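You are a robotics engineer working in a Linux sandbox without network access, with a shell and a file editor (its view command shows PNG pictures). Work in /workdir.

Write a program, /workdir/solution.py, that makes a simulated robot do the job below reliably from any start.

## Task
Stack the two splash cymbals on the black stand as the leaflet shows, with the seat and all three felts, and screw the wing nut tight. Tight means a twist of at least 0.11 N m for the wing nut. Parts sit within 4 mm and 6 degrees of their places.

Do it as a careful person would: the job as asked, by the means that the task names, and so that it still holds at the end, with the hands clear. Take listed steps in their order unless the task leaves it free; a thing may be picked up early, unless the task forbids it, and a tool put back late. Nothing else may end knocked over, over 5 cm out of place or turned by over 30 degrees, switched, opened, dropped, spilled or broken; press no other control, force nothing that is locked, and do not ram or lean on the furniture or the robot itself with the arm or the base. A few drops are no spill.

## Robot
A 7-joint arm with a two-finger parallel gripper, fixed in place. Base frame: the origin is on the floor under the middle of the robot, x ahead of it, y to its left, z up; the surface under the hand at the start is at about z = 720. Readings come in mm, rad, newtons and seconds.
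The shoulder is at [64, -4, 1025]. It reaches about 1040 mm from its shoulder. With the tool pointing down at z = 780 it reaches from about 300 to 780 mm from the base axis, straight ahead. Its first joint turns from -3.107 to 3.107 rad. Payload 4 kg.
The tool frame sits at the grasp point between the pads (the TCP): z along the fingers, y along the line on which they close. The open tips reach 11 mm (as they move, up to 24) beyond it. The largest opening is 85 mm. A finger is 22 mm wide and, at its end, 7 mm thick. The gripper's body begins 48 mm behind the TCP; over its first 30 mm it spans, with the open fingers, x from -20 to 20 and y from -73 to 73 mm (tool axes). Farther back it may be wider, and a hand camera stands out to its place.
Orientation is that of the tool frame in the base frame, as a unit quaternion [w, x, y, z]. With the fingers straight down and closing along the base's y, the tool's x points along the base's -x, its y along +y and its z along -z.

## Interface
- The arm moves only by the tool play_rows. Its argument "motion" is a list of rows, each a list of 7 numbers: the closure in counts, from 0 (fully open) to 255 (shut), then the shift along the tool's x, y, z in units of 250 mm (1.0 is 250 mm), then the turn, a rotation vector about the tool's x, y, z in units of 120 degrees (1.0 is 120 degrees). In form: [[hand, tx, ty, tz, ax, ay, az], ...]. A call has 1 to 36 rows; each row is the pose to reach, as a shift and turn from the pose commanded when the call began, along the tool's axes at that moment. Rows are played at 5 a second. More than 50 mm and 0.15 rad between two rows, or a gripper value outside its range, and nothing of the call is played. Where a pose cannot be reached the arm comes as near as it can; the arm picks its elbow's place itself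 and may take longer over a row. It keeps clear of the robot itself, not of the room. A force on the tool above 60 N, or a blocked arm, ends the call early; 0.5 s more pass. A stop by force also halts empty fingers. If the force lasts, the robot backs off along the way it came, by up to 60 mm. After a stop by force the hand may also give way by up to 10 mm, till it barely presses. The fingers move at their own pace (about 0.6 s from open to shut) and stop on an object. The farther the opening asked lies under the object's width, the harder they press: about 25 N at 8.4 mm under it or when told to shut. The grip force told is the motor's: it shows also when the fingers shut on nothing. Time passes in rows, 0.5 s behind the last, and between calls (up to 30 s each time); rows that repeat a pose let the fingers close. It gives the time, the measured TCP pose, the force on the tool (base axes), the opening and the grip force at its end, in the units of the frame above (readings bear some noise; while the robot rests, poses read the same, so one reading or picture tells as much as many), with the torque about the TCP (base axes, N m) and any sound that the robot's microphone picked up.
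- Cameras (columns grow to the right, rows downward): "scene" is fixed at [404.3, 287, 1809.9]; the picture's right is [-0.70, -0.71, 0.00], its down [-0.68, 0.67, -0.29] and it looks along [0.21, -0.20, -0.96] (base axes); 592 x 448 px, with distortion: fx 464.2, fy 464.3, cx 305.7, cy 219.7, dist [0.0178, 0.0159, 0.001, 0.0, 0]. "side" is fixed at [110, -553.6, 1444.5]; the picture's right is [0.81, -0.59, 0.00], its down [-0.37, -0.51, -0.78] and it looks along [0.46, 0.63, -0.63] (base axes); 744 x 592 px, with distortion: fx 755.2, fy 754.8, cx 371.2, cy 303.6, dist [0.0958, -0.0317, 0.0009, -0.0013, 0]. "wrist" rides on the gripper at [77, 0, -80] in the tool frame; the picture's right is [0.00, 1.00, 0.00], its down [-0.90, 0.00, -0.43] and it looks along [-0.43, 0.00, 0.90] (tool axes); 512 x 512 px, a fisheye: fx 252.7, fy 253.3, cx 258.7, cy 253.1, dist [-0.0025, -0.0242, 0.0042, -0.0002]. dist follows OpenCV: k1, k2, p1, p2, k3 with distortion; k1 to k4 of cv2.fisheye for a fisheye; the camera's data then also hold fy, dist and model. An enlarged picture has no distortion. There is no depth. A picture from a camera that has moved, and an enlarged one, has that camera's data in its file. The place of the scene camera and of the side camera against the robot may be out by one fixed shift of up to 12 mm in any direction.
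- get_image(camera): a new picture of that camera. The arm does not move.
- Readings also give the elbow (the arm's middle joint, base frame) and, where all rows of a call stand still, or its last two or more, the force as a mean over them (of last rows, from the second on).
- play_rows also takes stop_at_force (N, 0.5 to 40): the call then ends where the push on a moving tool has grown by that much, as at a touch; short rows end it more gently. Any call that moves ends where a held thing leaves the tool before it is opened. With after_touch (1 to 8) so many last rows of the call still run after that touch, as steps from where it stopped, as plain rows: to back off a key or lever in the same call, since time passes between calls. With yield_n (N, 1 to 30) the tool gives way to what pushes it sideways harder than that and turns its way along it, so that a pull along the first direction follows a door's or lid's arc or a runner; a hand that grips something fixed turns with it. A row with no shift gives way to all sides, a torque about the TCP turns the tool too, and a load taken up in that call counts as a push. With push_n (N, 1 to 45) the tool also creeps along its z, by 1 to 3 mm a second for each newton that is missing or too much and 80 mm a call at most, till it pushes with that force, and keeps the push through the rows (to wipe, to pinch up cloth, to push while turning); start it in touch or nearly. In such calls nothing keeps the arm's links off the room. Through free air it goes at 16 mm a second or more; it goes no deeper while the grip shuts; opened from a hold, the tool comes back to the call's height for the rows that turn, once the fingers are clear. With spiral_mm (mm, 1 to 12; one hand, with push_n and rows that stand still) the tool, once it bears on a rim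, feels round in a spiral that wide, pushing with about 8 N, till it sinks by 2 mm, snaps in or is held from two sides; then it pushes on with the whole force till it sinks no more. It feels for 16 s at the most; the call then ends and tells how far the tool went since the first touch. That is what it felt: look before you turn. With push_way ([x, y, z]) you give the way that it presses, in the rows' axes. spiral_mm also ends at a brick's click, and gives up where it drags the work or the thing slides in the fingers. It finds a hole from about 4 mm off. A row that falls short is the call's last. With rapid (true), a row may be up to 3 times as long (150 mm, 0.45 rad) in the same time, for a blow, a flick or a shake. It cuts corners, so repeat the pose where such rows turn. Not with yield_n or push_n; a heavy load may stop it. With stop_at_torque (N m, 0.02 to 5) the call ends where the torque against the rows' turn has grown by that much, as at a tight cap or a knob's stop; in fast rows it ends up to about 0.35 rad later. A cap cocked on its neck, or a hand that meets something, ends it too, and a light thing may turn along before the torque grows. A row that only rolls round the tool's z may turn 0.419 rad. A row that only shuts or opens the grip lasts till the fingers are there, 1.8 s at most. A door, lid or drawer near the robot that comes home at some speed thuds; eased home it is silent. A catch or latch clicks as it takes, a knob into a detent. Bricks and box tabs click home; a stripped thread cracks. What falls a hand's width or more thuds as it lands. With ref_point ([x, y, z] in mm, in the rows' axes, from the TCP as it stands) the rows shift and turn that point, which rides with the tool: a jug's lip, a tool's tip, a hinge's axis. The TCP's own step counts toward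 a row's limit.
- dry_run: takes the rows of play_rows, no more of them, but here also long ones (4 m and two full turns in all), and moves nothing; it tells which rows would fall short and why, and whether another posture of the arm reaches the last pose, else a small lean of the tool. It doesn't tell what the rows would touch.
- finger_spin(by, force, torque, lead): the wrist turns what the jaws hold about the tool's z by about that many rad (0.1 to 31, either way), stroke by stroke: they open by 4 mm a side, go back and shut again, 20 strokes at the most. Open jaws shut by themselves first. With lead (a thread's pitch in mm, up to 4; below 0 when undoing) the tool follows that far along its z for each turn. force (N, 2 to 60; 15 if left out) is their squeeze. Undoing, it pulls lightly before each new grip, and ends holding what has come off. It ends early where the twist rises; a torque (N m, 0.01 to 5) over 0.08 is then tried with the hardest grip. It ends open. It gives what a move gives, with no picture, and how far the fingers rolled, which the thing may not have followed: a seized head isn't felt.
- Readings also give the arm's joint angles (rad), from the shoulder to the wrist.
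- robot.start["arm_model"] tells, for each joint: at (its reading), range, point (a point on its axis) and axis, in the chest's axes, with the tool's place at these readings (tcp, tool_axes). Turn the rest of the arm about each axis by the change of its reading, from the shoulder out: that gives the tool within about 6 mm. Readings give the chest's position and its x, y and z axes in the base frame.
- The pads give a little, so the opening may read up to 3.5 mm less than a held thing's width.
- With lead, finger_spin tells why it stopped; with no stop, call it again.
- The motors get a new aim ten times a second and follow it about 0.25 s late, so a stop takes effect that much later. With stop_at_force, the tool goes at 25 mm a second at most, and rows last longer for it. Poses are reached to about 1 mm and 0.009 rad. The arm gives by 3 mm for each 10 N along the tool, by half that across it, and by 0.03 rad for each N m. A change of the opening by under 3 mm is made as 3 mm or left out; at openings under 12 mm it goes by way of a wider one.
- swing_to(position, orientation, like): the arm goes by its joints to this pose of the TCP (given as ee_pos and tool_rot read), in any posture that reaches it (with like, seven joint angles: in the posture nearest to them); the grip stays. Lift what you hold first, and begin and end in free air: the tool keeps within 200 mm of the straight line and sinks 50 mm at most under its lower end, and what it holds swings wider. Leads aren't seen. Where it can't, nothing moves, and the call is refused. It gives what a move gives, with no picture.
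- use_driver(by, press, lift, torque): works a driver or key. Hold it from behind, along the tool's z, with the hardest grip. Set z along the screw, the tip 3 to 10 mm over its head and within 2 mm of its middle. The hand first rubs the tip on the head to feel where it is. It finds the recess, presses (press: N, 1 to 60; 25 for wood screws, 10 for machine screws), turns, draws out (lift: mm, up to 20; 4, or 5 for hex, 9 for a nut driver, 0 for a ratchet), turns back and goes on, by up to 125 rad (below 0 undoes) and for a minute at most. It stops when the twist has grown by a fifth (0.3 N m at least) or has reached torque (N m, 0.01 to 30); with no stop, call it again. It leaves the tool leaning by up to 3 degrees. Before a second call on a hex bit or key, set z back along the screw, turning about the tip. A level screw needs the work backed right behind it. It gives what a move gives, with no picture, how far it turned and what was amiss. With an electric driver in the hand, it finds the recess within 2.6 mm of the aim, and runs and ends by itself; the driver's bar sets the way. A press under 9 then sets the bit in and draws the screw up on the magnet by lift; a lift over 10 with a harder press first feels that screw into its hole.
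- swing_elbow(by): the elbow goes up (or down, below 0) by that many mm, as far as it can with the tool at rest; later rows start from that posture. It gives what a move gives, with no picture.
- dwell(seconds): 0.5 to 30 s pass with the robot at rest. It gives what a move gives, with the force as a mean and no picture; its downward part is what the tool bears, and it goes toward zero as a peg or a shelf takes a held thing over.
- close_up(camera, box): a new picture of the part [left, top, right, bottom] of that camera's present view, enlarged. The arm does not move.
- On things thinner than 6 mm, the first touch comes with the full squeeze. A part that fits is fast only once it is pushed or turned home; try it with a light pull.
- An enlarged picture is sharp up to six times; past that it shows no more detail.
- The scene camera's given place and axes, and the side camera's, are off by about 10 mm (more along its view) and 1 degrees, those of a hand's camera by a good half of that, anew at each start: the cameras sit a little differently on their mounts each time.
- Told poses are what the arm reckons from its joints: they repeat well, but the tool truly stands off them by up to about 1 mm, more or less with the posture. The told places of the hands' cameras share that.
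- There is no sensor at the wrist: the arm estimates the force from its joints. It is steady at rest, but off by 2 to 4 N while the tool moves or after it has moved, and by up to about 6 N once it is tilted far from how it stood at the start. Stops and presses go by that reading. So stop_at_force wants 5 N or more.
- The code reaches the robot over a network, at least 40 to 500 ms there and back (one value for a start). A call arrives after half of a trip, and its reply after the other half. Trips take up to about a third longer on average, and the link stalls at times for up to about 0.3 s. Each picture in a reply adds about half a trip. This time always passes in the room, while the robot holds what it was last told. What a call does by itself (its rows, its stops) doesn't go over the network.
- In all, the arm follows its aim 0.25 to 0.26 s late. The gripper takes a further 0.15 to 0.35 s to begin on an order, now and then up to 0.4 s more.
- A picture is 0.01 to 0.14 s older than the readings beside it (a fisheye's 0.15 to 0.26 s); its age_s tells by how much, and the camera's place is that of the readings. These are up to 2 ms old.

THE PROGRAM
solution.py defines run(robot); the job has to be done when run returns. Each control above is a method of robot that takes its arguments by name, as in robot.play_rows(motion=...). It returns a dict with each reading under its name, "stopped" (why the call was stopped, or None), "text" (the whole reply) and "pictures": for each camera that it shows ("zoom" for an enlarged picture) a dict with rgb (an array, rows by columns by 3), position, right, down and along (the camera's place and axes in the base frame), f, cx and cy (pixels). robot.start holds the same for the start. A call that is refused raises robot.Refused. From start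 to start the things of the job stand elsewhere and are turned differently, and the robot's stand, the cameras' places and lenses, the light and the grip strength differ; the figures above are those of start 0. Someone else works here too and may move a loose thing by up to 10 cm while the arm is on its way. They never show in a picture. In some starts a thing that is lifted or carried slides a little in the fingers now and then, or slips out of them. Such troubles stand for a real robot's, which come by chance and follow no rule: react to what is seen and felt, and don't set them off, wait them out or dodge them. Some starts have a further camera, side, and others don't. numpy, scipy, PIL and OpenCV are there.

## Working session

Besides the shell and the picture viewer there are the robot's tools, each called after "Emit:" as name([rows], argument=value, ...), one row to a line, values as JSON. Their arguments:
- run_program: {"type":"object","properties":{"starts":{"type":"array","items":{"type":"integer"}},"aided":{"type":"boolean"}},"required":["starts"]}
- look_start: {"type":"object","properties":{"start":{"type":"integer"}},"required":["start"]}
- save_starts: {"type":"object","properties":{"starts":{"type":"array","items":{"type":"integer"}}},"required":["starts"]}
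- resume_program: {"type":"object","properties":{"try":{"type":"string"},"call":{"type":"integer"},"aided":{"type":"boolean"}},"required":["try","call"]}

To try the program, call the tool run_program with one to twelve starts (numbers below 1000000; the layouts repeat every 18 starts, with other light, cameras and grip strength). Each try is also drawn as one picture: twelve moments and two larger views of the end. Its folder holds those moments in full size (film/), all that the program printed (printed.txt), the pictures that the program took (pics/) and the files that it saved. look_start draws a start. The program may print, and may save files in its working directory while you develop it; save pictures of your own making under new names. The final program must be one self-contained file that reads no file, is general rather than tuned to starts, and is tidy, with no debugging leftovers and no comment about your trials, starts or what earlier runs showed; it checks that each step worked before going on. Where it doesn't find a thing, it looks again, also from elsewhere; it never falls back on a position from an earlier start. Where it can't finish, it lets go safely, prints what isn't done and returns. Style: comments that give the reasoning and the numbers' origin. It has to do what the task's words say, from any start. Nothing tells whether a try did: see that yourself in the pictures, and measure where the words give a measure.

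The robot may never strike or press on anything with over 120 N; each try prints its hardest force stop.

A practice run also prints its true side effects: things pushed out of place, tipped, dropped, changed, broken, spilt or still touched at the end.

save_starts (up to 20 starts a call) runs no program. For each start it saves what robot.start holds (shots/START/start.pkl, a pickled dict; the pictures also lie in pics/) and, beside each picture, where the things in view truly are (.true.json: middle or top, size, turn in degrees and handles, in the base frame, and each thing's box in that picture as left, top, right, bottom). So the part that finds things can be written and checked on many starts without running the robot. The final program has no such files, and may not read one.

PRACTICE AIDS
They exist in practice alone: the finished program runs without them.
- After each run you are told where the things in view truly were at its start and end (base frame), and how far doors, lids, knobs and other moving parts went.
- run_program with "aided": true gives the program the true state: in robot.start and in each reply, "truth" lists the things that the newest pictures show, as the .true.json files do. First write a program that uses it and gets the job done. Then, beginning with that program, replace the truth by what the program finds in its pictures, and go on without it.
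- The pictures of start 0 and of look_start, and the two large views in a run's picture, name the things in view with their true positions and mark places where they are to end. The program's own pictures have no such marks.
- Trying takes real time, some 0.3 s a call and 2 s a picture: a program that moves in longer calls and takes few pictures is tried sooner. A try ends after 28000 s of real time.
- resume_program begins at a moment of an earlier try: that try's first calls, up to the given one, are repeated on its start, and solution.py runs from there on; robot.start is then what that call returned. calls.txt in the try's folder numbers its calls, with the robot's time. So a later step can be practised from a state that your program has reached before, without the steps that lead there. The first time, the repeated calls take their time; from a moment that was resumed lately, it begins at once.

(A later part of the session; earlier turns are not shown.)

```bash
cd /workdir && cat src/f_bench.py
```

```text
# ---------------------------------------------------------------- what stands where

@dataclass(eq=False)
class Thing:
    part: Part
    fit: Fit
    wings: float = 0.0          # the direction of an upright nut's wings

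    @property
    def fallen(self):
        return self.fit.tilt > 45

    @property
    def place(self):
        """The foot; for a fallen part, the spot of the table under its middle."""
        return at(self.fit.point(12), TABLE) if self.fallen else self.fit.foot


def cylinders(part, foot):
    return [(foot[0], foot[1], radius, foot[2] + low, foot[2] + high) for radius, low, high in part.solids]


class Bench:
    """The things on the table, as last seen."""

    MAP_STEP = 2.0
    LEAFLET_TOP = TABLE + 275.0

    def __init__(self, eyes):
        self.eyes = eyes
        self.stand = None       # place of the rod
        self.stand_seen = False     # in the last wide picture
        self.stack = []         # the parts that are on it
        self.things = []        # the parts that are not, the cymbals on their rests included
        self.rests = {}
        self.touched = set()    # the kinds of part that the hand has been at
        self.dismissed = []     # the last places where a close look showed no part
        self.failed = []        # the poses of the grips that have failed since the last good one
        self.points = grid(*WORK, self.MAP_STEP)
        self.seen = np.zeros(self.points.shape[:2], bool)
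        self.bare = np.zeros_like(self.seen)
        self.to_wall = np.full(self.seen.shape, 500, np.float32)
        self.to_edge = np.full(self.seen.shape, 500, np.float32)

    def every(self, part):
        return [thing for thing in self.things if thing.part is part]

    def level(self, count=None):
        """Height of the foot of the part that follows so many on the stack; by default, of the next."""
        return TABLE + STAND.rise + sum(part.rise for part in self.stack[:count])

    def solids(self, without=None):
        found = [c for rest in self.rests.values() for c in cylinders(REST, rest)]
        found += [c for thing in self.things if thing is not without for c in cylinders(thing.part, thing.place)]
        if self.stand is not None:
            found += cylinders(STAND, self.stand)
            found += [c for k, part in enumerate(self.stack) for c in cylinders(part, at(self.stand, self.level(k)))]
        return np.reshape(found, (-1, 5))

    def lookup(self, chart, points):
        cells = (points[..., 1::-1] - self.points[0, 0, 1::-1]) / self.MAP_STEP
        return sample(chart, cells.reshape(1, -1, 2))[0]

    def room(self, poses, body, without=None):
        """The least distance between points that ride with the tool and anything on the table."""
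        points = np.concatenate([pose.outside(body) for pose in poses])
        if points[:, 2].min() < TABLE + 1:
            return -99.0
        points = points[points[:, 2] < self.LEAFLET_TOP][:32000]
        if not len(points):
            return 99.0
        least = min(99.0, float(self.lookup(self.to_wall, points).min()))
        points = points[points[:, 2] < ROD_TOP + 40]
        for x, y, radius, low, high in self.solids(without) if len(points) else ():
            beside = np.hypot(points[:, 0] - x, points[:, 1] - y) - radius
            least = min(least, np.maximum(beside, np.abs(points[:, 2] - (low + high) / 2) - (high - low) / 2).min())
        return float(least)

    def shows(self, thing, pose):
        """Whether nothing stands between a small part and the hand camera at a pose."""
        sight_lines = np.linspace(CAMERA, pose.inside(ring_points(Fit(thing.place), 15, 12, 6)[0]), 80)
        return self.room([pose], sight_lines.reshape(-1, 3), thing) > 0

    def covered(self, view, margin):
        """Which table points the known things and the fingers hide from the hand camera."""
        cover = np.zeros(self.seen.shape, np.uint8)
        spots = [(at((x, y), z), radius) for x, y, radius, low, high in self.solids()
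                 for z in np.linspace(low, high, int((high - low) / 8) + 2)]
        fingers = hand_points(self.eyes.arm.opening)
        spots += [(point, 2.0) for point in self.eyes.arm.pose.outside(fingers[fingers[:, 2] > -30])]
        for spot, radius in spots:
            scale = (view.position[2] - TABLE) / max(view.position[2] - spot[2], 20)
            cell = (view.position + scale * (spot - view.position) - self.points[0, 0]) / self.MAP_STEP
            cv2.circle(cover, (int(cell[1]), int(cell[0])), int((scale * radius + margin) / self.MAP_STEP), 1, -1)
        return cover > 0

    def update(self, view):
        """Take in a wide picture: follow the things that have moved and add those that are new."""
        colours, inside = view.plan(self.points)
        inside &= view.project(self.points)[..., 1] < view.picture["cy"] + 0.38 * view.picture["f"]    # the hand
        bare = bare_table(colours, inside, self.MAP_STEP)
        share = cv2.blur(bare.astype(np.float32), (11, 11))
        self.things = [thing for thing in self.things
                       if self.lookup(share, view.slide(thing.fit.point(10), TABLE))[0] < 0.8]
        self.stand_seen = self.find_stand(view)
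        for cymbal in CYMBALS:
            if cymbal not in self.stack:
                self.find_cymbal(view, cymbal)
        self.chart(view, bare, inside)
        self.find_felts(view)
        self.find_grey_parts(view, colours, bare, inside)

    def outlines(self, view, ring, z, count):
        scores, points = ring_scores(view, [ring], at(WORK[0], z), WORK[1], 3.0)
        return [(Fit(place), score) for place, score in peaks(scores, points, count, 15)]

    def landmark(self):
        """What shows the stand's place, and its height: the dark base, or the large cymbal once that covers it."""
        return (LARGE, self.level(ORDER.index(LARGE))) if LARGE in self.stack else (STAND, TABLE)

    def look_at_stand(self, place):
        part, z = self.landmark()
        guess = Fit(at(place, z))
        return find(self.eyes.close(guess.point(part.rings[0][1]), part.radius + 15), part.rings[:1], guess, 12)

    def find_stand(self, view):
        """Tells whether it is found, where it was or elsewhere."""
        part, z = self.landmark()
        places = [] if self.stand is None else [self.stand]
        for fit, score in self.outlines(view, part.rings[0], z, 6):
            darker = np.mean(ring_tone(view, fit, 85, 0) - ring_tone(view, fit, 55, 12))
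            if score > 0.35 and (darker > 0.2 or part is LARGE):
                places.append(fit.foot)
        for place in places:
            fit = self.look_at_stand(place)
            if fit.support > 0.45:
                # A place measured from close by is kept, unless the stand has clearly left it.
                if self.stand is None or gap(fit.foot, self.stand) > 9:
                    self.stand = at(fit.foot, TABLE)
                return True
        return False

    def find_cymbal(self, view, part):
        for fit, score in self.outlines(view, part.rings[0], TABLE + REST.rise, 1):
            red, _, blue = ring_tone(view, fit, 0.7 * part.radius, -15)
            fit = fit_rings([view], part.rings[:1], fit, 4.0)
            on_stack = self.stand is not None and gap(fit.foot, self.stand) < STAND.radius + REST.radius
            if score > 0.55 and red - blue > 0.1 and not on_stack:
                self.things = [thing for thing in self.things if thing.part is not part] + [Thing(part, fit)]
                self.rests[part] = at(fit.foot, TABLE)

    def chart(self, view, bare, inside):
        """What is neither bare table nor a known thing, and is large, counts as tall: the leaflet."""
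        self.seen |= inside & ~self.covered(view, 10)
        self.bare |= cv2.morphologyEx(bare.astype(np.uint8), cv2.MORPH_OPEN, disc(4)) > 0
        broad = cv2.morphologyEx(self.bare.astype(np.uint8), cv2.MORPH_OPEN, disc(12))      # without the legs
        _, labels, sizes, _ = cv2.connectedComponentsWithStats(broad)
        top = np.argwhere(labels == 1 + sizes[1:, cv2.CC_STAT_AREA].argmax())[:, ::-1]
        table = np.zeros(self.seen.shape, np.uint8)
        cv2.fillConvexPoly(table, cv2.boxPoints(cv2.minAreaRect(top.astype(np.float32))).astype(np.int32), 1)
        self.to_edge = cv2.distanceTransform(table, cv2.DIST_L2, 5) * self.MAP_STEP
        for x, y, radius, _, _ in self.solids():
            self.bare |= np.hypot(self.points[..., 0] - x, self.points[..., 1] - y) < radius
        other = (self.seen & ~self.bare & (self.to_edge > 20)).astype(np.uint8)
        walls = cv2.dilate(cv2.erode(other, disc(35 / self.MAP_STEP)), disc(52 / self.MAP_STEP)) & other
        self.to_wall = np.minimum(cv2.distanceTransform(1 - walls, cv2.DIST_L2, 5), 250) * self.MAP_STEP

    def is_open_table(self, place):
        return self.lookup(self.to_wall, place)[0] > 5 and self.lookup(self.to_edge, place)[0] > 10

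    def note(self, thing):
        self.things = [old for old in self.things if old.part is not thing.part
                       or (thing.part is FELT and gap(old.fit.foot, thing.fit.foot) > 30)] + [thing]

    def find_felts(self, view):
        scores, points = ring_scores(view, FELT.rings, *WORK, 1.5)
        stacked = [view.slide(at(self.stand, self.level(k) + 12), TABLE + 12)
                   for k in range(len(self.stack) + 1) if self.stand is not None]
        for place, score in peaks(scores, points, 6, 25):
            fit = Fit(place)
            on_stack = any(gap(spot, place) < 15 for spot in stacked[1:])
            if score > 0.6 and is_red(view, fit) and self.is_open_table(place) and not on_stack:
                self.note(Thing(FELT, fit_rings([view], FELT.rings, fit)))

    def identify(self, view, part, place, search, least=0.55):
        """A small part near a place that has at least some support, or None."""
        thing = Thing(part, find(view, part.rings, Fit(place), search))
        if part is NUT:
            thing.wings, winged = find_wings(view, thing.fit)
            thing.fit.support = min(thing.fit.support, winged)      # small rings alone fit many things
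        if part in LYING and part in self.touched and thing.fit.support < 0.75:
            fallen = find_fallen(view, part, place, search)
            at_rest = part is NUT or abs(fallen.tilt - 110) < 7         # the seat can lie in one way only
            if at_rest and fallen.support > max(thing.fit.support, 0.64):       # other things give up to 0.63
                return Thing(part, fallen)
        return thing if thing.fit.support > least and is_red(view, thing.fit) == (part is FELT) else None

    def forget(self, thing):
        """Drop a thing that is not there after all, and pass over its place in the next searches."""
        self.things.remove(thing)
        self.dismissed = [*self.dismissed[-2:], thing.place]

    def find_grey_parts(self, view, colours, bare, inside):
        """The seat and the nut are too small for a wide picture: enlarge each unexplained speck."""
        missing = [part for part in (SEAT, NUT) if part not in self.stack and not self.every(part)]
        shade = tone(colours)
        sharp = np.linalg.norm(blur(shade, 0.7) - blur(shade, 3.0), axis=-1)
        open_table = inside & ~self.covered(view, 8) & (self.to_wall > 8) & (self.to_edge > 8)
        steep = unit(view.position - self.points)[..., 2] > 0.56     # under 34 degrees, any edge looks like a part
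        in_reach = np.linalg.norm(self.points - at(SHOULDER, TABLE), axis=-1) < 880
        specks = blur(sharp * (open_table & steep & in_reach & ~bare), 5.0)
        for place, strength in peaks(specks, self.points, 8, 45):
            if not missing or strength < 0.015:
                break
            close = self.eyes.close(place, 50)
            found = [thing for part in missing for thing in [self.identify(close, part, place, 30)]
                     if thing and self.is_open_table(thing.place)
                     and all(gap(thing.place, spot) > 8 for spot in self.dismissed)]
            if found:
                best = max(found, key=lambda thing: thing.fit.support)
                self.note(best)
                missing.remove(best.part)

    def beyond_stand(self, points):
        """How far places are from the patch behind the stand, where the arm can't get under the large cymbal."""
        middle = self.stand + 90 * unit(at(self.stand - SHOULDER, 0))
        return np.linalg.norm((points - middle)[..., :2], axis=-1) - 60

    def free_spot(self, near):
        """The closest place with room all round for the hand, in easy reach."""
        points = self.points[::5, ::5].reshape(-1, 3)
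        space = np.min([self.lookup(self.to_wall, points), self.lookup(self.to_edge, points),
                        self.beyond_stand(points)], axis=0)
        for x, y, radius, _, _ in [*self.solids(), *cylinders(LARGE, self.stand)]:
            space = np.minimum(space, np.hypot(points[:, 0] - x, points[:, 1] - y) - radius)
        reach = np.linalg.norm(points[:, :2] - SHOULDER[:2], axis=1)
        cost = np.linalg.norm(points - near, axis=1) - 20 * np.minimum(space, 95)
        return points[np.where((reach > 360) & (reach < 640), cost, np.inf).argmin()]
```

```bash
cd /workdir && sed -n 1,330p src/g_job.py
```

```text
# ---------------------------------------------------------------- the job

TRAVEL = ROD_TOP + 65.0         # a TCP height at which a held seat still passes over the rod
# From the first pose the hand camera looks straight down on the whole table; the next two
# are a half turn apart, which shows how the camera is mounted.  The rest look behind things.
OVERLOOK = Pose([400, 0, 1060], from_above(0, 25))
MOUNT_LOOKS = (Pose([520, -60, 940], from_above(90)), Pose([520, 60, 940], from_above(-90)))
FAR_LOOKS = (Pose([660, -180, 1020], from_above(-15, 25)), Pose([620, 220, 1020], from_above(20, 25)),
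             Pose([360, -200, 1000], from_above(-35, 15)), Pose([360, 200, 1000], from_above(35, 15)))
FARTHEST = 682.0                # from the shoulder, at which the upright hand still gets a seat over the rod
BOW = 7.3                       # slope of a cymbal near its rim
OVERLAP = 30.0                  # how far the 37 mm long pads reach in from a cymbal's rim
CLEAR = OVERLAP + 24.0          # how far back from there the fingers pass the rim freely


@dataclass
class Grip:
    thing: Thing
    pose: Pose
    width: float                # of the part, where the jaws take it
    opening: float
    lean: float
    room: float
    wide: bool                  # across a nut's wings or a seat's disc, which only serves to move it


def way_up(pose):
    """How far back along the fingers the travelling height lies."""
    return max(TRAVEL - pose.position[2], 0) / -pose.axes[2, 2]


def approaches(thing, wide):
    """Groups of ways to take a small part, the best first, as (yaw, lean, roll, degrees askew)."""
    if thing.fallen:
        # From its sides, and with the hand over its top, a fallen part can be stood up again.
        along = [(bearing(-thing.fit.axis) + off, off) for off in (0, -8, 8)]
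        for lean, roll in ((15, 0), (5, 0), (50, 180), (42, 180)):
            yield [(yaw, lean, roll, off) for yaw, off in along]
    if thing.fallen and thing.part is SEAT:
        yaws = along + [(yaw + 180, off) for yaw, off in along if wide]
    elif thing.fallen or thing.part is not NUT:
        yaws = [(yaw, 0) for yaw in range(0, 360, 10)]
    elif wide:
        yaws = [(thing.wings + off + side, off) for off in (0, -8, 8) for side in (90, -90)]
    else:
        # The wings have to stay between the jaws; they have 36 degrees of play there.
        yaws = [(thing.wings + off + side, off) for off in (0, -12, 12, -24, 24) for side in (0, 180)]
    for lean in (0, 15, 25, 35, 45, 52, 58):
        yield [(yaw, lean, roll, off) for yaw, off in yaws for roll in ((180, 0) if lean else (180,))]


def plan_grip(bench, thing, wide=False):
    """The best grip on a small part that leaves room for the hand, or None."""
    part, tight = thing.part, []
    wide = wide or (thing.fallen and part is NUT)
    if part is SEAT and thing.fallen:
        # By its sleeve, or else by its disc, whose middle lies higher than the rim of the stand's base.
        width, from_foot, tips = (2 * part.radius, 4, 13.6) if wide else (part.width, 30, 1.5)
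    elif wide:
        # One wing of a fallen nut may lie on the table, so the finger tips have to skim that.
        width, from_foot, tips = SPAN, 16, 0.0 if thing.fallen else 6.0
    else:
        width, from_foot, tips = part.width, 0, part.tips
    opening = width + 16 if wide else part.opening
    spot, hand = at(thing.fit.point(from_foot), TABLE), hand_points(opening)
    for group in approaches(thing, wide):
        options = []
        for yaw, lean, roll, askew in group:
            # The grip's middle lies 6 mm up the pads; a leaning finger's corner reaches lower.
            height = tips + 11 * np.sin(np.radians(lean)) + 6 * np.cos(np.radians(lean))
            pose = Pose(spot + height * UP, from_above(yaw, lean, roll)).back(tip_reach(width) - 6)
            path = [pose.back(d) for d in np.linspace(0, way_up(pose), 14)]
            failures = sum(pose.distance(other) < 75 for other in bench.failed)
            if failures < 2 and joint_margin(path) > 0:
                carried = part_points(part, Fit(pose.inside(thing.place), pose.axes[2]))
                room = min(bench.room(path, hand, thing), bench.room(path[1:], carried, thing) + 3)
                merit = min(room, 15) + 8 * bench.shows(thing, pose) - abs(posture([pose])[0, 6]) - abs(askew) / 8
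                options.append((merit, Grip(thing, pose, width, opening, lean, room, wide)))
        roomy = [option for option in options if option[1].room > 7]
        if roomy:
            return max(roomy, key=lambda option: option[0])[1]
        tight += [grip for _, grip in options if grip.room > 2.5]
    if not tight and not wide and (part is NUT or thing.fallen):
        return plan_grip(bench, thing, True)
    return max(tight, key=lambda grip: grip.room - grip.lean / 15, default=None)


class Job:
    def __init__(self, robot):
        self.arm = Arm(robot)
        self.eyes = Eyes(robot, self.arm)
        self.bench = Bench(self.eyes)
        self.load = None        # the thing in the jaws, with its fit in the tool frame
        self.pinched = None     # the pose in which the last cymbal was taken, and the place of its hole

    # ------------------------------------------------------------ getting about

    def held(self):
        """The load's fit in the base frame."""
        return Fit(self.arm.pose.outside(self.load.fit.foot), self.arm.pose.axes @ self.load.fit.axis)

    def hold(self, part, fit):
        pose = self.arm.pose
        self.load = Thing(part, Fit(pose.inside(fit.foot), fit.axis @ pose.axes))

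    def body(self):
        """Points of the hand and its load, in the tool frame."""
        load = [part_points(self.load.part, self.load.fit)] if self.load else []
        return np.concatenate([hand_points(self.arm.width), *load])

    def rise(self):
        """To the travelling height: straight up where that is free, else back along the fingers."""
        aim = self.arm.aim
        if way_up(aim) > 3:
            path = aim.steps(aim.lifted(TRAVEL), 15)
            free = self.bench.room(path, hand_points(self.arm.width)) > 3 and joint_margin(path) > -0.1
            with suppress(OutOfReach):      # travel() checks the way on from wherever this ends
                self.arm.move(path[-1] if free else aim.back(way_up(aim)))

    def travel(self, goal):
        """Go to a pose above the things, by a detour where the direct way is blocked."""
        arm, bench, body = self.arm, self.bench, self.body()
        if arm.aim.distance(goal) < 60:
            return None if arm.aim.distance(goal) < 3 else arm.move(goal)
        needed = min(15, bench.room([arm.pose], body) - 2, bench.room([goal], body) - 2)
        middle = tool_pose((arm.reply["joint angles"] + posture([goal])[0]) / 2)
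        detours = [[middle.moved([-pull, 0, rise])] for pull in (0, 70, 140, 210) for rise in (0, 70)]
        for stops in [[], *detours, [OVERLOOK]]:
            path = swing_path(arm.reply["joint angles"], *posture([*stops, goal]))
            if joint_margin([*stops, goal]) > -0.1 and bench.room(path, body) > needed:
                if all(arm.swing(stop) for stop in [*stops, goal]):
                    return None
        # With the elbow far out to one side a swing sinks low, whereas rows keep to a straight line.
        if arm.aim.distance(OVERLOOK) < 60 or bench.room(arm.aim.steps(OVERLOOK), body) < needed:
            raise OutOfReach("no free way for the hand")
        arm.move(OVERLOOK)
        return self.travel(goal)

    def overlook(self):
        self.travel(OVERLOOK)
        if self.arm.opening < 85:
            self.arm.grip(85)
        self.bench.update(self.eyes.wide())

    def prepare(self):
        """Look the table over and learn how the hand camera is mounted."""
        self.travel(OVERLOOK)
        views = [self.eyes.wide()]
        self.bench.update(views[0])
        for pose in MOUNT_LOOKS:
            self.travel(pose)
            views.append(self.eyes.wide())
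        self.eyes.mount["wrist"] = calibrate([view.picture for view in views])
        self.bench = Bench(self.eyes)
        self.bench.update(View(views[-1].picture, self.eyes.mount["wrist"]))

    def lacking(self):
        """The parts that are neither on the stack nor known to be on the table, and the stand if it is not seen."""
        bench = self.bench
        missing = [part for part in ORDER if len(bench.every(part)) + bench.stack.count(part) < ORDER.count(part)]
        return missing + [STAND] * (not bench.stand_seen)

    def looks(self):
        """Poses from which to see what the overlook does not: under the large cymbal, and behind things."""
        if LARGE in self.bench.stack and self.bench.stand is not None:
            ahead = bearing(self.bench.stand - SHOULDER)
            for yaw in ahead + np.array([150, 90, 30, -30, -90, -150]):
                yield Pose(at(self.bench.stand + 130 * rot("z", yaw)[:, 0], TRAVEL), from_above(yaw))
        yield from FAR_LOOKS

    def survey(self):
        """Look from other places than the overlook for as long as something is not found."""
        for pose in self.looks():
            if self.lacking() and joint_margin([pose]) > 0 and self.bench.room([pose], hand_points(85)) > 20:
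                with suppress(OutOfReach):
                    self.travel(pose)
                    self.bench.update(self.eyes.wide())
        if self.lacking():
            self.bench.dismissed = []       # one of them may have been the part after all
        if self.bench.stand is None:
            raise Trouble("the stand is not in sight")

    def slide_stand(self, reach):
        """Take the bare stand by its column and slide it till it is so far from the shoulder."""
        arm, stand, others, options = self.arm, self.bench.stand, copy(self.bench), []
        others.stand, ahead = None, bearing(stand - SHOULDER)
        for side, yaw in product(range(-8, 9, 2), (0, -30, 30, -60, 60)):
            # With the grip 70 mm up and a lean of 30 degrees, the palm stays 10 mm from the rod.
            pose = Pose(stand + 70 * UP, from_above(ahead + yaw, 30)).back(tip_reach(STAND.width) - 12)
            end = pose.moved(at(SHOULDER + reach * rot("z", ahead + side)[:, 0] - stand, 0))
            path = [stop.back(d) for stop in pose.steps(end, 15) for d in np.linspace(0, way_up(pose), 6)]
            base = pose.inside(part_points(STAND, Fit(stand + 2 * UP)))
            room = min(others.room(path, hand_points(STAND.opening)), others.room(pose.steps(end, 15), base))
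            if room > 3 and joint_margin(path) > 0:
                options.append((min(room, 20) - pose.distance(end) / 3, pose, end))
        if not options:
            raise OutOfReach("the stand is too far away")
        _, pose, end = max(options, key=lambda option: option[0])
        self.travel(pose.back(way_up(pose)))
        arm.move(pose.back(90), opening=STAND.opening)
        if arm.feel(pose, 8):
            raise Trouble("the fingers met something at the stand")
        arm.grip(0)
        if abs(arm.width - STAND.width) < 4:
            arm.feel(end, 25)
        arm.grip(STAND.opening)
        arm.move(arm.aim.back(way_up(arm.aim)))
        self.overlook()

    # ------------------------------------------------------------ the small parts

    def sight(self, thing, search, least):
        """Find a small part afresh where a grip on it was planned.  Gives how far off that it is."""
        if not self.bench.shows(thing, self.arm.pose):
            return np.zeros(3)
        view = self.eyes.close(thing.place + 15 * UP, thing.part.radius + search + 8)
        seen, was = self.bench.identify(view, thing.part, thing.place, search, least), copy(thing)
        if not seen:
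            self.bench.forget(thing)
            raise Trouble(f"the {thing.part.name} is no longer where it was")
        thing.fit, thing.wings = seen.fit, seen.wings
        tipped = np.degrees(np.linalg.norm(tipping(seen.fit.axis, was.fit.axis)))
        if gap(seen.place, was.place) > search - 3 or abs(wrap(seen.wings - was.wings, 180)) > 14 or tipped > 22:
            raise Trouble(f"the {thing.part.name} has moved")
        return seen.place - was.place

    def pick(self, grip, keep=False):
        """Take a small part up: to the travelling height to keep it, else just off the table."""
        thing, pose, arm, bench = grip.thing, grip.pose, self.arm, self.bench
        part = thing.part
        bench.failed.append(pose)           # until it has worked
        self.travel(pose.back(way_up(pose)))
        arm.move(pose.back(55), opening=grip.opening)
        pose = pose.moved(self.sight(thing, 14, 0.55))
        bench.touched.add(part)
        arm.move(pose.back(32))
        if arm.feel(pose, 8) and arm.pose.distance(pose) > 4:
            raise Trouble(f"the fingers met something beside the {part.name}")
        self.sight(thing, 7, 0.4)           # the fingers now hide a part of it
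        bench.things.remove(thing)          # from here on it is held, or has to be sought anew
        if grip.wide:
            # Slowly, and no farther than for the full squeeze: wings that slip would shoot the nut out.
            arm.play([arm.aim] * 9, grip.width + np.array([9, 6, 3, 0, -3, -6, -9, -9, -9]))
        if not grip.wide or arm.width < grip.width - 7:
            arm.grip(0)
        widest = grip.width + (5 if grip.wide else 3)
        if not 0.6 * part.width < arm.width < widest:       # a felt squashes to 0.7 of its width
            raise Trouble(f"the jaws missed the {part.name}")
        self.hold(part, thing.fit)
        self.load.fit.foot[1] -= self.load.fit.point(12)[1]     # the jaws have centred it
        arm.move(pose.back(12), pose.back(way_up(pose) if keep else 45 / -pose.axes[2, 2]), pace=30)
        bench.failed.clear()

    def holding_pose(self, foot, yaw, tilt=0.0):
        """The pose that has the load's foot at a place, its axis at most so far from upright,
        and the tool turned to a yaw."""
        held = self.held()
        righting = tipping(held.axis, UP) * max(1 - tilt / max(held.tilt, 0.01), 0)
        axes = rotvec(righting) @ self.arm.pose.axes
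        axes = rot("z", yaw - bearing(np.cross(axes[:, 1], -UP))) @ axes
        return Pose(foot - axes @ self.load.fit.foot, axes)

    def plan_yaw(self, foot, rise, tilt=0.0, wrist=0.0, direct=False):
        """The yaw with room for lowering the load to a place, near a wrist angle (rad), or None.
        With direct, the straight way from here to the top of that descent has to be free too."""
        body, hand, options = self.body(), hand_points(self.arm.width + 16), []
        for yaw in range(0, 360, 10):
            pose = self.holding_pose(foot, yaw, tilt)
            path = [pose.moved(z * UP) for z in np.linspace(0, rise, 8)]
            if pose.axes[2, 2] > -0.5 or joint_margin(path) < 0:
                continue
            room = self.bench.room(path, hand[hand[:, 2] < -20])        # the finger tips are meant to come close
            if direct:
                way = self.arm.aim.steps(path[-1], 20)
                smooth = np.abs(np.diff(posture([self.arm.aim, *way]), axis=0)).max() < 0.4
                room = min(room, self.bench.room(way, body) - 5) if smooth and joint_margin(way) > -0.1 else 0
            if room > 2:
                options.append((min(room, 20) - 4 * abs(posture([pose])[0, 6] - wrist), yaw))
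        return max(options)[1] if options else None

    def put_down(self):
        """Stand the load on a free spot, by a low way if there is one.  A part that was taken up lying is turned as
        far toward upright as the hand can lean; the nut drops onto its foot from 30 degrees, the seat from 55."""
        arm, part = self.arm, self.load.part
        spot = self.bench.free_spot(at(arm.pose.position, TABLE))
        radius, _, height = part.solids[0]
        steepest = 48 if part is SEAT else 24
        for low, tilt in [*product([True], range(0, steepest + 1, 4)), *product([False], range(0, 140, 4))]:
            foot = spot + (radius * np.sin(np.radians(tilt)) + height * max(-np.cos(np.radians(tilt)), 0)) * UP
            yaw = self.plan_yaw(foot, 45 if low else TRAVEL - TABLE, tilt, arm.reply["joint angles"][6], low)
            if yaw is not None:
                break
        else:
            raise Trouble(f"no room to put the {part.name} down")
        pose = self.holding_pose(foot, yaw, tilt)
        if not low:
            self.rise()
            self.travel(pose.lifted(TRAVEL))
        arm.move(pose.moved(45 * UP), pose.moved(15 * UP))
        arm.feel(pose.moved(0.3 * UP))
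        self.let_go(min(max(part.opening, arm.width + 16), 85))
        self.rise()

    def let_go(self, opening):
        self.load = None
        self.arm.grip(opening)

    def awkward(self):
        """The parts that would be hard to get at once the large cymbal overhangs the table."""
        if LARGE in self.bench.stack:
            return []
        later = copy(self.bench)
        later.stack = list(ORDER[:-1])
        later.things = [thing for thing in later.things if thing.part is not LARGE]
        return [thing for thing in later.every(FELT) + later.every(NUT) if gap(thing.fit.foot, later.stand) < 260
                for grip in [plan_grip(later, thing)]
                if not grip or grip.wide or grip.room < 7 or later.beyond_stand(thing.place) < 60]

    def take(self, part):
        """Get one such part into an upright grip; one that needs another grip is first set down anew."""
        for _ in range(4):
            grips = [grip for thing in self.bench.every(part) for grip in [plan_grip(self.bench, thing)] if grip]
            if not grips:
                for thing in self.bench.every(part):
                    self.bench.forget(thing)
                raise Trouble(f"no {part.name} is in sight and in reach")
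            # Taking the one closest to the robot first clears the way to the cymbals.
            urgent = self.awkward() if len(grips) > 1 else []
            grip = min(grips, key=lambda grip: (grip.thing not in urgent, grip.lean, grip.pose.position[0]))
```

```bash
cd /workdir && sed -n 331,700p src/g_job.py; cat dev_tail.py
```

```text
            upright = grip.lean == 0 and not (grip.wide or grip.thing.fallen)
            self.pick(grip, keep=upright)
            if upright:
                return
            self.put_down()
            self.overlook()
            self.survey()
        raise Trouble(f"the {part.name} can't be taken upright")

    def gather(self):
        """Bring the awkward parts out into the open."""
        for _ in range(3):
            grip = next(filter(None, (plan_grip(self.bench, thing) for thing in self.awkward())), None)
            if not grip:
                return
            self.pick(grip)
            self.put_down()
            self.overlook()

    def find_rod(self, view, search=10.0, part=None):
        """The rod's tip, found by way of the uppermost part or of one that should lie on that."""
        stack = self.bench.stack
        z = self.bench.level() if part else self.bench.level(len(stack) - 1) if stack else TABLE
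        part = part or (stack[-1] if stack else STAND)
        # Alone, a cymbal's hole would fit the sleeve's rim too, so all rings are first sought together.
        column = [(3.15, ROD_TOP - z, WHOLE)] + [(6.25, SLEEVE_TOP - z, WHOLE)] * (part in CYMBALS)
        rough = find(view, (*part.rings, *column), Fit(at(self.bench.stand, z)), search)
        below = find(view, part.rings, rough, 2.0, tilt=0.01 if part is STAND else 3.0)
        return find(view, ROD_TIP, Fit(at(below.foot, ROD_TOP)), 2.5), below

    def line_up(self, yaw):
        """Hover over the rod and measure it and the load in one picture.  Gives the rod's tip."""
        part, arm = self.load.part, self.arm
        for _ in range(3):
            # From 50 mm above the tip and 10 mm behind it, the hand camera sees it past the load.
            hover = self.holding_pose(at(self.bench.stand, ROD_TOP + 50), yaw)
            self.travel(hover.moved(-10 * hover.axes[:, 0]))
            expected = self.held()
            view = self.eyes.close([expected.point(part.solids[-1][2]), expected.foot,
                                    at(self.bench.stand, self.bench.level())], 28)
            tip, below = self.find_rod(view)
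            if tip.support < 0.4 or below.support < 0.35:
                raise Trouble("the rod is not where it was")
            self.bench.stand = at(tip.foot, TABLE)
            squash = (arm.width - 0.5) / part.width if part is FELT else 1.0
            # Its apparent size tells the height only roughly, so a slide has to show clearly to count.
            fit = max((find(view.unsquashed(arm.pose, squash), part.rings, Fit(expected.point(slide), expected.axis),
                            8, tilt=6.0, height=1.5) for slide in (0, 3, -3, 6, -6, 9)),
                      key=lambda fit: fit.support - 0.015 * abs(fit.foot[2] - expected.foot[2]))
            if fit.support < 0.5:
                raise Trouble(f"the {part.name} is not in the fingers as it was")
            self.hold(part, fit)
            self.load.fit.foot[1] *= squash
            if fit.tilt < 3:
                return tip.foot
        raise Trouble(f"the {part.name} won't stay upright")

    def thread(self, part):
        """Put the held seat, felt or nut over the rod."""
        arm = self.arm
        # A squashed felt does not pass the seat's sleeve; it drops home once it is let go there.
        # The nut slides 5.5 mm down the rod till its thread stops it.
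        end = {SEAT: self.bench.level() + 0.5, FELT: SLEEVE_TOP + 1, NUT: ROD_TOP - 8}[part]
        # The nut starts with the wrist wound back, so that it gets most of a turn in one go.
        yaw = self.plan_yaw(at(self.bench.stand, end), ROD_TOP + 50 - end, wrist=2.6 if part is NUT else 0.0)
        if yaw is None:
            raise Trouble("no room for the hand at the stand")
        caught = ROD_TOP - 3 if part is NUT else end + 8       # a part that stops higher is not on the rod
        for _ in range(3):
            tip = self.line_up(yaw)
            over = self.holding_pose(tip, yaw, 1.0)        # a measured tilt is good to a degree
            arm.move(over.moved(20 * UP), over.moved(6 * UP))
            arm.feel(over.moved((end - ROD_TOP) * UP))
            if self.held().foot[2] > caught and part is not FELT:      # a felt would slide in the fingers
                arm.play([arm.aim] * 2, push_n=8, spiral_mm=4)
                if end + 2 < self.held().foot[2] < ROD_TOP - 6:
                    arm.feel(arm.aim.moved((end - self.held().foot[2]) * UP))
            if self.held().foot[2] < caught:
                break
            arm.move(arm.aim.moved((ROD_TOP + 30 - self.held().foot[2]) * UP))
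        else:
            raise Trouble(f"the {part.name} does not go onto the rod")
        if part is NUT:
            self.turn(self.held().foot, np.degrees(posture([arm.aim])[0, 6] + 2.6), push_n=5)
        self.let_go(60 if part is NUT else part.opening)
        arm.move(arm.aim.lifted(TRAVEL))

    # ------------------------------------------------------------ the cymbals

    @staticmethod
    def pinch(part, foot, yaw, tilt, flip):
        """The pose that holds a cymbal by its rim, the near side raised by a tilt, and the cymbal's fit."""
        lean = rot("z", yaw) @ rot("y", tilt)
        rim = foot + lean @ [-part.radius, 0, part.rings[0][1] - 0.5]
        return Pose(rim, from_aside(yaw, tilt - BOW, flip)).back(tip_reach(0) - OVERLAP), Fit(foot, lean[:, 2])

    def plan_cymbal(self, thing):
        """From which side to take a cymbal and from which to lay it on, as (take, its fit, lay, opening).

        The rim is too close to the table for a level hand, so the jaws close with the hand a
        little high: the lower finger tips the cymbal about the far edge of its rest's column."""
        part, bench = thing.part, self.bench
        tilt, laying = (12.0, 8.0) if part is LARGE else (15.0, 9.5)
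        takes, lays = [], []
        for yaw in range(-100, 101, 5):
            for flip in (1, -1):
                pivot = thing.fit.foot + 16 * rot("z", yaw)[:, 0]
                foot = pivot - 16 * (rot("z", yaw) @ rot("y", tilt))[:, 0]
                pose, fit = self.pinch(part, foot, yaw, tilt, flip)
                opening = 2 * (pose.position[2] - thing.fit.point(part.rings[0][1])[2] + 6.5)
                path = [pose.back(CLEAR).lifted(z) for z in np.linspace(1000, pose.position[2] + 30, 6)]
                path += [pose.back(d) for d in np.linspace(CLEAR, 0, 4)] + [pose.lifted(z) for z in (850, 900, 940)]
                margin = joint_margin(path)
                if margin > 0:
                    room = bench.room(path, hand_points(opening), thing)
                    takes.append((min(room, 25) + 40 * min(margin, 0.25), room, yaw, flip, pose, fit, opening))
                lay = self.pinch(part, at(bench.stand, bench.level() + 4), yaw, laying, flip)[0]
                path = [lay.lifted(z) for z in (930, 890, 860)] + [lay, lay.back(CLEAR / 2)]
                path += [lay.back(CLEAR).lifted(z) for z in np.linspace(lay.position[2], 1000, 5)]
                margin = joint_margin(path)
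                if margin > 0:
                    hand = hand_points(14)
                    room = bench.room(path, hand[hand[:, 2] < -30], thing)
                    lays.append((min(room, 25) + 40 * min(margin, 0.25), room, yaw, flip, lay))
        pairs = [(take[0] + lay[0] - 0.05 * abs(take[2] - lay[2]), take, lay)
                 for take in takes for lay in lays if take[3] == lay[3] and min(take[1], lay[1]) > 6]
        for _, take, lay in sorted(pairs, key=lambda pair: -pair[0])[:40]:
            swings = swing_path(*posture([lay[4].back(CLEAR).lifted(1000), OVERLOOK, take[4].back(CLEAR).lifted(1000)]))
            carry = take[4].lifted(940).steps(lay[4].lifted(930))
            if bench.room(swings, hand_points(85)) > 10 and joint_margin(carry) > -0.05:
                return take[4], take[5], lay[4], take[6]
        return None

    def aim_scene_camera(self):
        """Correct the scene camera so that it sees the rod's tip where the hand camera did."""
        self.eyes.mount["scene"] = np.zeros(6)
        view = self.eyes.close(at(self.bench.stand, self.bench.level()), 70, "scene")
        tip, below = self.find_rod(view, 45)
        if below.support < 0.35:
            raise Trouble("the stand is not where it was")
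        seen = tip if tip.support > 0.4 else below
        self.eyes.mount["scene"][:3] = at(self.bench.stand - seen.foot, 0) @ view.axes

    def see_cymbal(self, part, guess, search, sags=(0,)):
        """A cymbal at the fingers, which may hang from them by some angle more than guessed.
        The scene camera has it in full view, where the hand camera sees it edge-on."""
        view = self.eyes.close(guess.point(-15), part.radius + search + 8, "scene")
        fits = []
        for sag in sags:
            turn = rotvec(np.radians(sag) * unit(np.cross(UP, self.arm.pose.axes[:, 2])))
            foot = self.arm.pose.position + turn @ (guess.foot - self.arm.pose.position)
            fits.append(find(view, part.rings, Fit(foot, turn @ guess.axis), search, tilt=6.0))
            if fits[-1].support > 0.65:
                break
        return max(fits, key=lambda fit: fit.support), view

    def lift_cymbal(self, part):
        """Take a cymbal off its rest.  Gives the pose in which to lay it on."""
        arm, bench = self.arm, self.bench
        if not bench.every(part):
            raise Trouble(f"the {part.name} is not on its rest")
        thing = bench.every(part)[0]

        def look():
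            return find(self.eyes.close(thing.fit.point(-15), part.radius + 15), part.rings, thing.fit, 6, tilt=2.0)

        self.travel(OVERLOOK)
        thing.fit = look()
        plan = self.plan_cymbal(thing)
        if not plan:
            raise Trouble(f"no room to take the {part.name}")
        take, fit, lay, opening = plan
        self.travel(take.back(CLEAR).lifted(1000))
        arm.move(take.back(CLEAR).lifted(890), opening=opening)
        there = look()
        self.aim_scene_camera()
        before = self.see_cymbal(part, thing.fit, 20)[0]
        if there.support < 0.35 or gap(there.foot, thing.fit.foot) > 18:    # so flat a view errs by up to 12 mm
            raise Trouble(f"the {part.name} has moved")
        arm.move(take.back(CLEAR))
        if arm.feel(take, 8, 8):
            raise Trouble(f"the fingers met something at the {part.name}")
        if before.support > 0.55 and gap(self.see_cymbal(part, before, 10)[0].foot, before.foot) > 3:
            raise Trouble(f"the {part.name} has moved")
        arm.play([arm.aim] * 11, np.r_[np.linspace(opening, 0, 8), 0, 0, 0])
        if not 0.6 < arm.width < 5:
            raise Trouble(f"the jaws missed the {part.name}")
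        bench.things.remove(thing)
        self.hold(part, fit)
        bench.touched.add(part)
        self.pinched = take, (before if before.support > 0.55 else thing.fit).foot
        arm.move(take.moved(24 * UP), pace=6)
        arm.move(take.lifted(940), pace=20)
        return lay

    def see_held_cymbal(self):
        """Measure how the cymbal sits in the jaws; it sags and may slide.  Unseen, it is taken as it was."""
        part, pose = self.load.part, self.arm.pose
        fit, view = self.see_cymbal(part, self.held(), 22, (0, 8, 16, -8))
        if fit.support > 0.38:
            # One picture gives no height, but the rim has to pass between the pads.
            rim = ring_points(fit, part.radius - 10, part.rings[0][1] + 0.8)[0]
            pinched = pose.inside(rim[np.linalg.norm(rim - pose.position, axis=1).argmin()])
            fit.foot = view.slide(fit.foot, fit.foot[2] - pinched[1] * pose.axes[2, 1])
            self.hold(part, fit)

    def centre_cymbal(self, place, z):
        """Bring the cymbal's hole to a height over a place; it has 1.25 mm of play on the sleeve."""
        for _ in range(4):
            miss = at(place, z) - self.held().foot
            if np.hypot(*miss[:2]) < 1.2 and abs(miss[2]) < 3:
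                return
            self.arm.feel(self.arm.aim.moved(miss))
            self.see_held_cymbal()

    def lay_cymbal(self, lay):
        arm = self.arm
        arm.move(lay.lifted(930), pace=30)
        if self.bench.look_at_stand(self.bench.stand).support < 0.25:      # the held cymbal hides a part of it
            raise Trouble("the stand is not where it was")
        self.see_held_cymbal()
        self.centre_cymbal(self.bench.stand, ROD_TOP + 8)
        for _ in range(3):
            self.centre_cymbal(self.bench.stand, ROD_TOP - 10)
            arm.feel(arm.aim.moved((self.bench.level() + 4 - self.held().foot[2]) * UP), pace=4)
            self.see_held_cymbal()
            if self.held().foot[2] < SLEEVE_TOP - 2:
                break
        self.leave_cymbal()

    def return_cymbal(self):
        """Lower the cymbal onto the pin of its rest again."""
        arm, (take, place) = self.arm, self.pinched
        arm.move(arm.aim.lifted(940), take.lifted(940), take.moved(30 * UP), pace=20)
        self.see_held_cymbal()
        self.centre_cymbal(place, self.held().foot[2])
        arm.feel(arm.aim.lifted(take.position[2]))

    def leave_cymbal(self):
        """The rim sinks onto the lower finger, and slides off it as the hand backs out."""
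        self.let_go(max(14, self.arm.opening))
        self.arm.move(self.arm.aim.back(CLEAR), pace=6)
        self.arm.move(self.arm.aim.lifted(1000))

    # ------------------------------------------------------------ the wing nut

    def turn(self, centre, degrees, lead=0.0, **limits):
        """Turn the hand clockwise about the rod, 8 degrees a row."""
        start = self.arm.aim
        turns = np.linspace(0, degrees, int(abs(degrees) / 8) + 2)[1:]
        return self.arm.play([Pose(centre + rot("z", -a) @ (start.position - centre) - lead * a / 360 * UP,
                                   rot("z", -a) @ start.axes) for a in turns], **limits)

    def find_nut(self):
        """The nut on the rod and its wings, at whichever height down to its seat it fits best."""
        stand, seat = self.bench.stand, self.bench.level(len(ORDER) - 1)
        view = self.eyes.close(at(stand, seat + 17), 38)
        fits = [find(view, NUT.rings, Fit(at(stand, z)), 4, height=3.0) for z in (seat + 1, seat + 6, seat + 11)]
        nut = max(fits, key=lambda fit: fit.support)
        if nut.support < 0.7 or gap(nut.foot, stand) > 6:
            return None
        return Thing(NUT, nut, find_wings(view, nut)[0])

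    def screw_down(self):
        """Half turns with the jaws on the nut's body, till it no longer follows them.

        The arm reads a twist only to about 0.2 N m, so the proof is taken from the pads: they slip
        on the round body at 0.3 to 0.5 N m, well over the 0.11 asked for.  That also keeps the last
        turn from straining the thread or dragging the stand round."""
        arm, bench = self.arm, self.bench
        seat = bench.level(len(ORDER) - 1)
        ahead = bearing(bench.stand - SHOULDER)

        def wind_back(nut):
            """Roll the open hand as far back as the wrist allows, with the wings between the jaws."""
            start, goal = wrap(bearing(arm.aim.axes[:, 0]) - ahead), wrap(nut.wings - ahead - 60, 180) + 60
            place = at(nut.fit.foot, max(nut.fit.foot[2], seat) + 5 + tip_reach(NUT.width))
            count = int(abs(goal - start) / 8) + 2
            arm.play([Pose(place, from_above(ahead + yaw)) for yaw in [*np.linspace(start, goal, count), goal]], 70)
            return goal

        self.travel(Pose(at(bench.stand, TRAVEL), from_above(ahead)))
        arm.grip(70)
        if arm.feel(arm.aim.lifted(ROD_TOP + 24), 9):
            raise Trouble("the fingers met something beside the wing nut")
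        nut, resisted = self.find_nut(), False
        for _ in range(36):     # the 9 turns down to the felt take about 18 strokes
            if not nut:
                raise Trouble("the wing nut is not to be seen on the rod")
            stroke = wind_back(nut) + 90
            # Seen from the two ends of a stroke, the camera's errors cancel.
            before = self.find_nut() or nut
            centre = (nut.fit.foot + before.fit.foot) / 2
            bench.stand = at(centre, TABLE)
            arm.move(Pose(at(centre, arm.aim.position[2]), arm.aim.axes))
            arm.grip(0)
            gripped = abs(arm.width - NUT.width) < 4
            testing = gripped and resisted
            if testing:
                self.turn(centre, 26)       # within the wings' play between the jaws
            elif gripped:
                # A first small turn takes up the joints' friction, which would read as a twist.
                twist = arm.twist
                self.turn(centre, 7)
                # Until the thread has surely taken, the nut is pressed down instead of followed.
                press = {"push_n": 5} if centre[2] > ROD_TOP - 8 else {"lead": PITCH}
                resisted = arm.twist - twist > 0.25 or self.turn(centre, stroke - 7, stop_at_torque=0.22, **press)
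            arm.grip(70)
            nut = self.find_nut()
            if testing and nut:
                followed = abs(wrap(before.wings - nut.wings, 180))
                if followed < 11 and centre[2] > seat + 6:
                    raise Trouble("it sticks on the thread")
                if followed < 11:
                    return
                resisted = followed < 19
        raise Trouble("the wing nut does not get tight")

    # ------------------------------------------------------------ the whole

    def is_on(self, part):
        """Whether the next part lies in its place.  A felt that has caught on the sleeve is freed."""
        arm, bench = self.arm, self.bench
        ahead = bearing(bench.stand - SHOULDER)
        if part in CYMBALS:
            self.travel(OVERLOOK)
        elif np.linalg.norm(arm.pose.position - at(bench.stand, TRAVEL)) > 15:
            self.travel(Pose(at(bench.stand, TRAVEL), from_above(ahead)))
        if part is NUT:
            return self.find_nut() is not None
        for turn in (0, 90, 45, None):
            view = self.eyes.close([at(bench.stand, bench.level()), at(bench.stand, ROD_TOP)], part.radius + 14)
            tip, fit = self.find_rod(view, part=part)
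            threaded = part in CYMBALS or (tip.support > 0.35 and gap(tip.foot, fit.foot) < 2.5)
            # Glare may take half of a cymbal's edges.
            clear = fit.support > (0.35 if part in CYMBALS else 0.45)
            if clear and fit.tilt < 10 and threaded and (part is not FELT or is_red(view, fit)):
                return True
            heights = np.arange(bench.level(), SLEEVE_TOP + 5, 4)
            if turn is None or part is not FELT or not any(is_red(view, Fit(at(bench.stand, z))) for z in heights):
                return False
            # Closing the jaws round it centres it, and it drops as they open.
            pose = Pose(at(bench.stand, SLEEVE_TOP + tip_reach(FELT.width)), from_above(ahead + turn))
            self.travel(pose.lifted(TRAVEL))
            arm.grip(60)
            arm.feel(pose)
            arm.grip(0)
            arm.grip(60)
            arm.move(pose.lifted(TRAVEL))

    def withdraw(self):
        """Get the hand out and up, with anything that it still holds put down."""
        arm = self.arm
        if self.load:
            arm.grip(0)
            if arm.width < 0.6:
                self.load = None
        if arm.pose.axes[2, 2] > -0.5:
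            if self.load:
                self.return_cymbal()
            self.leave_cymbal()
            return
        if not self.load and arm.width > arm.opening + 3:
            arm.grip(min(arm.width + 14, 85))
        self.rise()
        if self.load:
            self.put_down()

    def add(self, part):
        """Put the next part on the stack.  After a slip or a miss it is sought and taken again."""


# ================= development logging (not part of the program)
import sys as _sys, pickle as _pk, time as _tm, traceback as _tb
from PIL import Image as _Im
np.set_printoptions(precision=1, suppress=True, linewidth=200)
_L=open('log.txt','w'); _S={'truth':{}, 'n':0, 't':0, 'last':None, 'job':None}
def _log(*a): print('%6.1f'%_S['t'],*a,file=_L,flush=True)
def _who(k=2):
    f=_sys._getframe(k); out=[]
    while f and len(out)<3:
        n=f.f_code.co_name
        if n not in('play','read','<listcomp>','w','<lambda>','_wrap','call'): out.append(n)
        f=f.f_back
    return '<'.join(out)
def _truth(rep):
    T=rep.get('truth')
    if not T: return
    seen=_S['truth']
    for t in T:
        if 'rest' in t['name']: continue
        key=(t['name'],tuple(t['centre']),t.get('tilt'))
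        if key not in seen:
            seen[key]=1; _log('      TRUE',t['name'],t['centre'],'tilt',t.get('tilt'),'yaw',t.get('yaw'),t.get('foot_top_z'))
    _S['last']=T
class _Rob:
    def __init__(s,r): s._r=r; s.start=r.start; s.Refused=r.Refused; s.k=0
    def __getattr__(s,n):
        f=getattr(s._r,n)
        def call(**kw):
            s.k+=1
            try: rep=f(**kw)
            except s.Refused as e: _log('REFUSED',n,e); raise
            _S['t']=rep.get('t',_S['t'])
            if n in('get_image','close_up'):
                _S['pic']=s.k
                _log('#%d'%s.k,n,kw.get('camera'),kw.get('box',''),_who())
            else:
                ex={k:v for k,v in kw.items() if k not in('motion','position','orientation','like')}
                _log('#%d'%s.k,_who(),len(kw.get('motion',[])),ex or '','p',rep['ee_pos'],'F',rep['contact_force'],'Tz',rep['torque'][2],'w',rep['gripper_width'],rep['gripper_force'],'q3/7',rep['joint angles'][2],rep['joint angles'][6],('STOP '+rep['stopped']) if rep['stopped'] else '')
                if any(w in rep['text'] for w in('thud','crack','click','sound','heard')) or 'spiral_mm' in kw: _log('      TEXT',rep['text'][-400:].replace('\n',' | '))
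            _truth(rep)
            return rep
        return call
_find=find
def _save(view,rings,fit,tag):
    im=view.colours.astype(np.uint8).copy()
    for r,h,seen in rings:
        P,Sp=ring_points(fit,r,h,36)
        if seen!=WHOLE: P=P[(Sp*(view.position-P)).sum(1)>0]
        for u in view.project(P):
            if np.abs(u).max()<1e4: cv2.circle(im,(int(round(u[0])),int(round(u[1]))),1,(0,255,255),-1)
    _S['n']+=1; _Im.fromarray(im).save('f%03d_%s.jpg'%(_S['n'],tag),quality=85)
    _DATA.append(dict(n=_S['n'],pic=_S.get('pic'),tag=tag,rings=rings,picture={k:v for k,v in view.picture.items() if k!='rgb'},foot=fit.foot,axis=fit.axis,support=fit.support,pos=view.position,axes=view.axes,truth=_S['last'],tool=(_S['job'].arm.pose.position,_S['job'].arm.pose.axes)))
_DATA=[]
def _name(rings):
    for p in (STAND,SEAT,FELT,NUT,LARGE,SMALL):
        if rings[0]==p.rings[0]: return p.name.split()[-1 if p is NUT else 0]
    return 'tip'
def find(view,rings,guess,search,**k):
    F=_find(view,rings,guess,search,**k); w=_who(); tag=_name(rings)
    if 'find_nut' in w: return F
    _save(view,rings,F,w.split('<')[0]+'_'+tag); _DATA[-1].update(guess=(guess.foot,guess.axis),search=search,k=k)
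    _log('   FIND f%03d'%_S['n'],w,tag,F.foot,'d',F.foot-guess.foot,'tilt %.1f sup %.2f'%(F.tilt,F.support)); return F
_ffn=find_fallen
def find_fallen(view,part,place,search):
    F=_ffn(view,part,place,search); _save(view,tuple((r,z,WHOLE) for R,b,*e in TUBES[part] for r in (R,b) for z in e),F,'fallen'); _DATA[-1].update(guess=(place,UP),search=search)
    _log('   FALLEN f%03d'%_S['n'],_who(),F.point(12),'dir %.0f tilt %.0f sup %.2f'%(bearing(F.axis),F.tilt,F.support)); return F
def _wrap(cls,name,show):
    f=getattr(cls,name)
    def w(self,*a,**k):
        t0=_tm.process_time(); r=f(self,*a,**k); show(self,a,r,_tm.process_time()-t0); return r
    setattr(cls,name,w)
_wrap(Bench,'update',lambda s,a,r,dt:_log('   BENCH',s.stand,[(t.part.name.split()[0],t.place[:2].round().tolist(),'FALLEN' if t.fallen else t.wings) for t in s.things],'cpu %.1f'%dt))
_pg=plan_grip
def plan_grip(b,t,wide=False):
    r=_pg(b,t,wide); _log('   GRIP',t.part.name,t.fit.foot,r and (r.lean,round(r.room),posture([r.pose])[0])); return r
_wrap(Job,'plan_cymbal',lambda s,a,r,dt:_log('   CYMBAL',r and (bearing(r[0].axes[:,2]),bearing(r[2].axes[:,2]),r[3],posture([r[0],r[2]]).tolist()),'cpu %.1f'%dt))
_wrap(Job,'see_held_cymbal',lambda s,a,r,dt:_log('   HELD',s.held().foot,'tilt %.1f'%s.held().tilt,'rod',s.bench.stand[:2]))
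_wrap(Job,'plan_yaw',lambda s,a,r,dt:r is not None and _log('   PLAN_YAW',a,r,'cpu %.1f'%dt))
_wrap(Job,'is_on',lambda s,a,r,dt:_log('   IS_ON',a[0].name,r))
def _fn(s,a,r,dt): _log('   NUT',r and (r.fit.foot,round(r.fit.support,2),r.wings))
_wrap(Job,'find_nut',_fn)
_init=Job.__init__
def _ji(s,r): _S['job']=s; _init(s,r)
Job.__init__=_ji
_print=print
def print(*a,**k):
    _print(*a,**k)
    if 'file' not in k: _log('PRINT',*a)
_run=run
def run(robot):
    try: _run(_Rob(robot))
    except BaseException:
        _log(_tb.format_exc()); _print(_tb.format_exc()[-600:])
    finally:
        j=_S['job']; _log('MOUNT',j.eyes.mount); _pk.dump((_DATA,j.eyes.mount),open('data.pkl','wb'))
        b=j.bench; _Im.fromarray(np.stack([b.bare*120,(b.to_wall<1)*255,(b.to_edge>0)*90+b.seen*90],-1).astype(np.uint8)).save('map.png')
```

Emit:
resume_program(try="031_start112", call=29, aided=true)

```text
start 112: the program ran to its end; ended at 201 s after 74 calls; force stops 0; side effects: none; picture: runs/033_start112/film.png
truly, at the start (base frame, mm): cymbal stand middle [681.0, -7.0, 795.0], turned -95.0 degrees; cymbal seat middle [761.0, 128.0, 743.0], turned 107.0 degrees; cymbal felt middle [848.0, -40.0, 726.0], turned 19.0 degrees; large splash cymbal middle [717.0, 258.0, 780.0], turned -116.0 degrees; cymbal felt middle [545.0, 9.0, 726.0], turned -102.0 degrees; small splash cymbal middle [587.0, -208.0, 781.0], turned -96.0 degrees; cymbal felt middle [573.0, 208.0, 726.0], turned -6.0 degrees; wing nut middle [689.0, 141.0, 732.0], turned 153.0 degrees
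truly, at the end (base frame, mm): cymbal stand middle [681.0, -7.0, 796.0], turned -95.0 degrees; cymbal seat middle [680.0, -8.0, 828.0], turned 113.0 degrees; cymbal felt middle [848.0, -40.0, 726.0], turned 19.0 degrees; large splash cymbal middle [717.0, 258.0, 780.0], turned -116.0 degrees; cymbal felt middle [545.0, 9.0, 726.0], turned -102.0 degrees; small splash cymbal middle [587.0, -208.0, 781.0], turned -96.0 degrees; cymbal felt middle [573.0, 208.0, 726.0], turned -6.0 degrees; wing nut middle [689.0, 141.0, 732.0], turned 153.0 degrees; cymbal rest middle [587.0, -208.0, 760.0], turned -96.0 degrees
```

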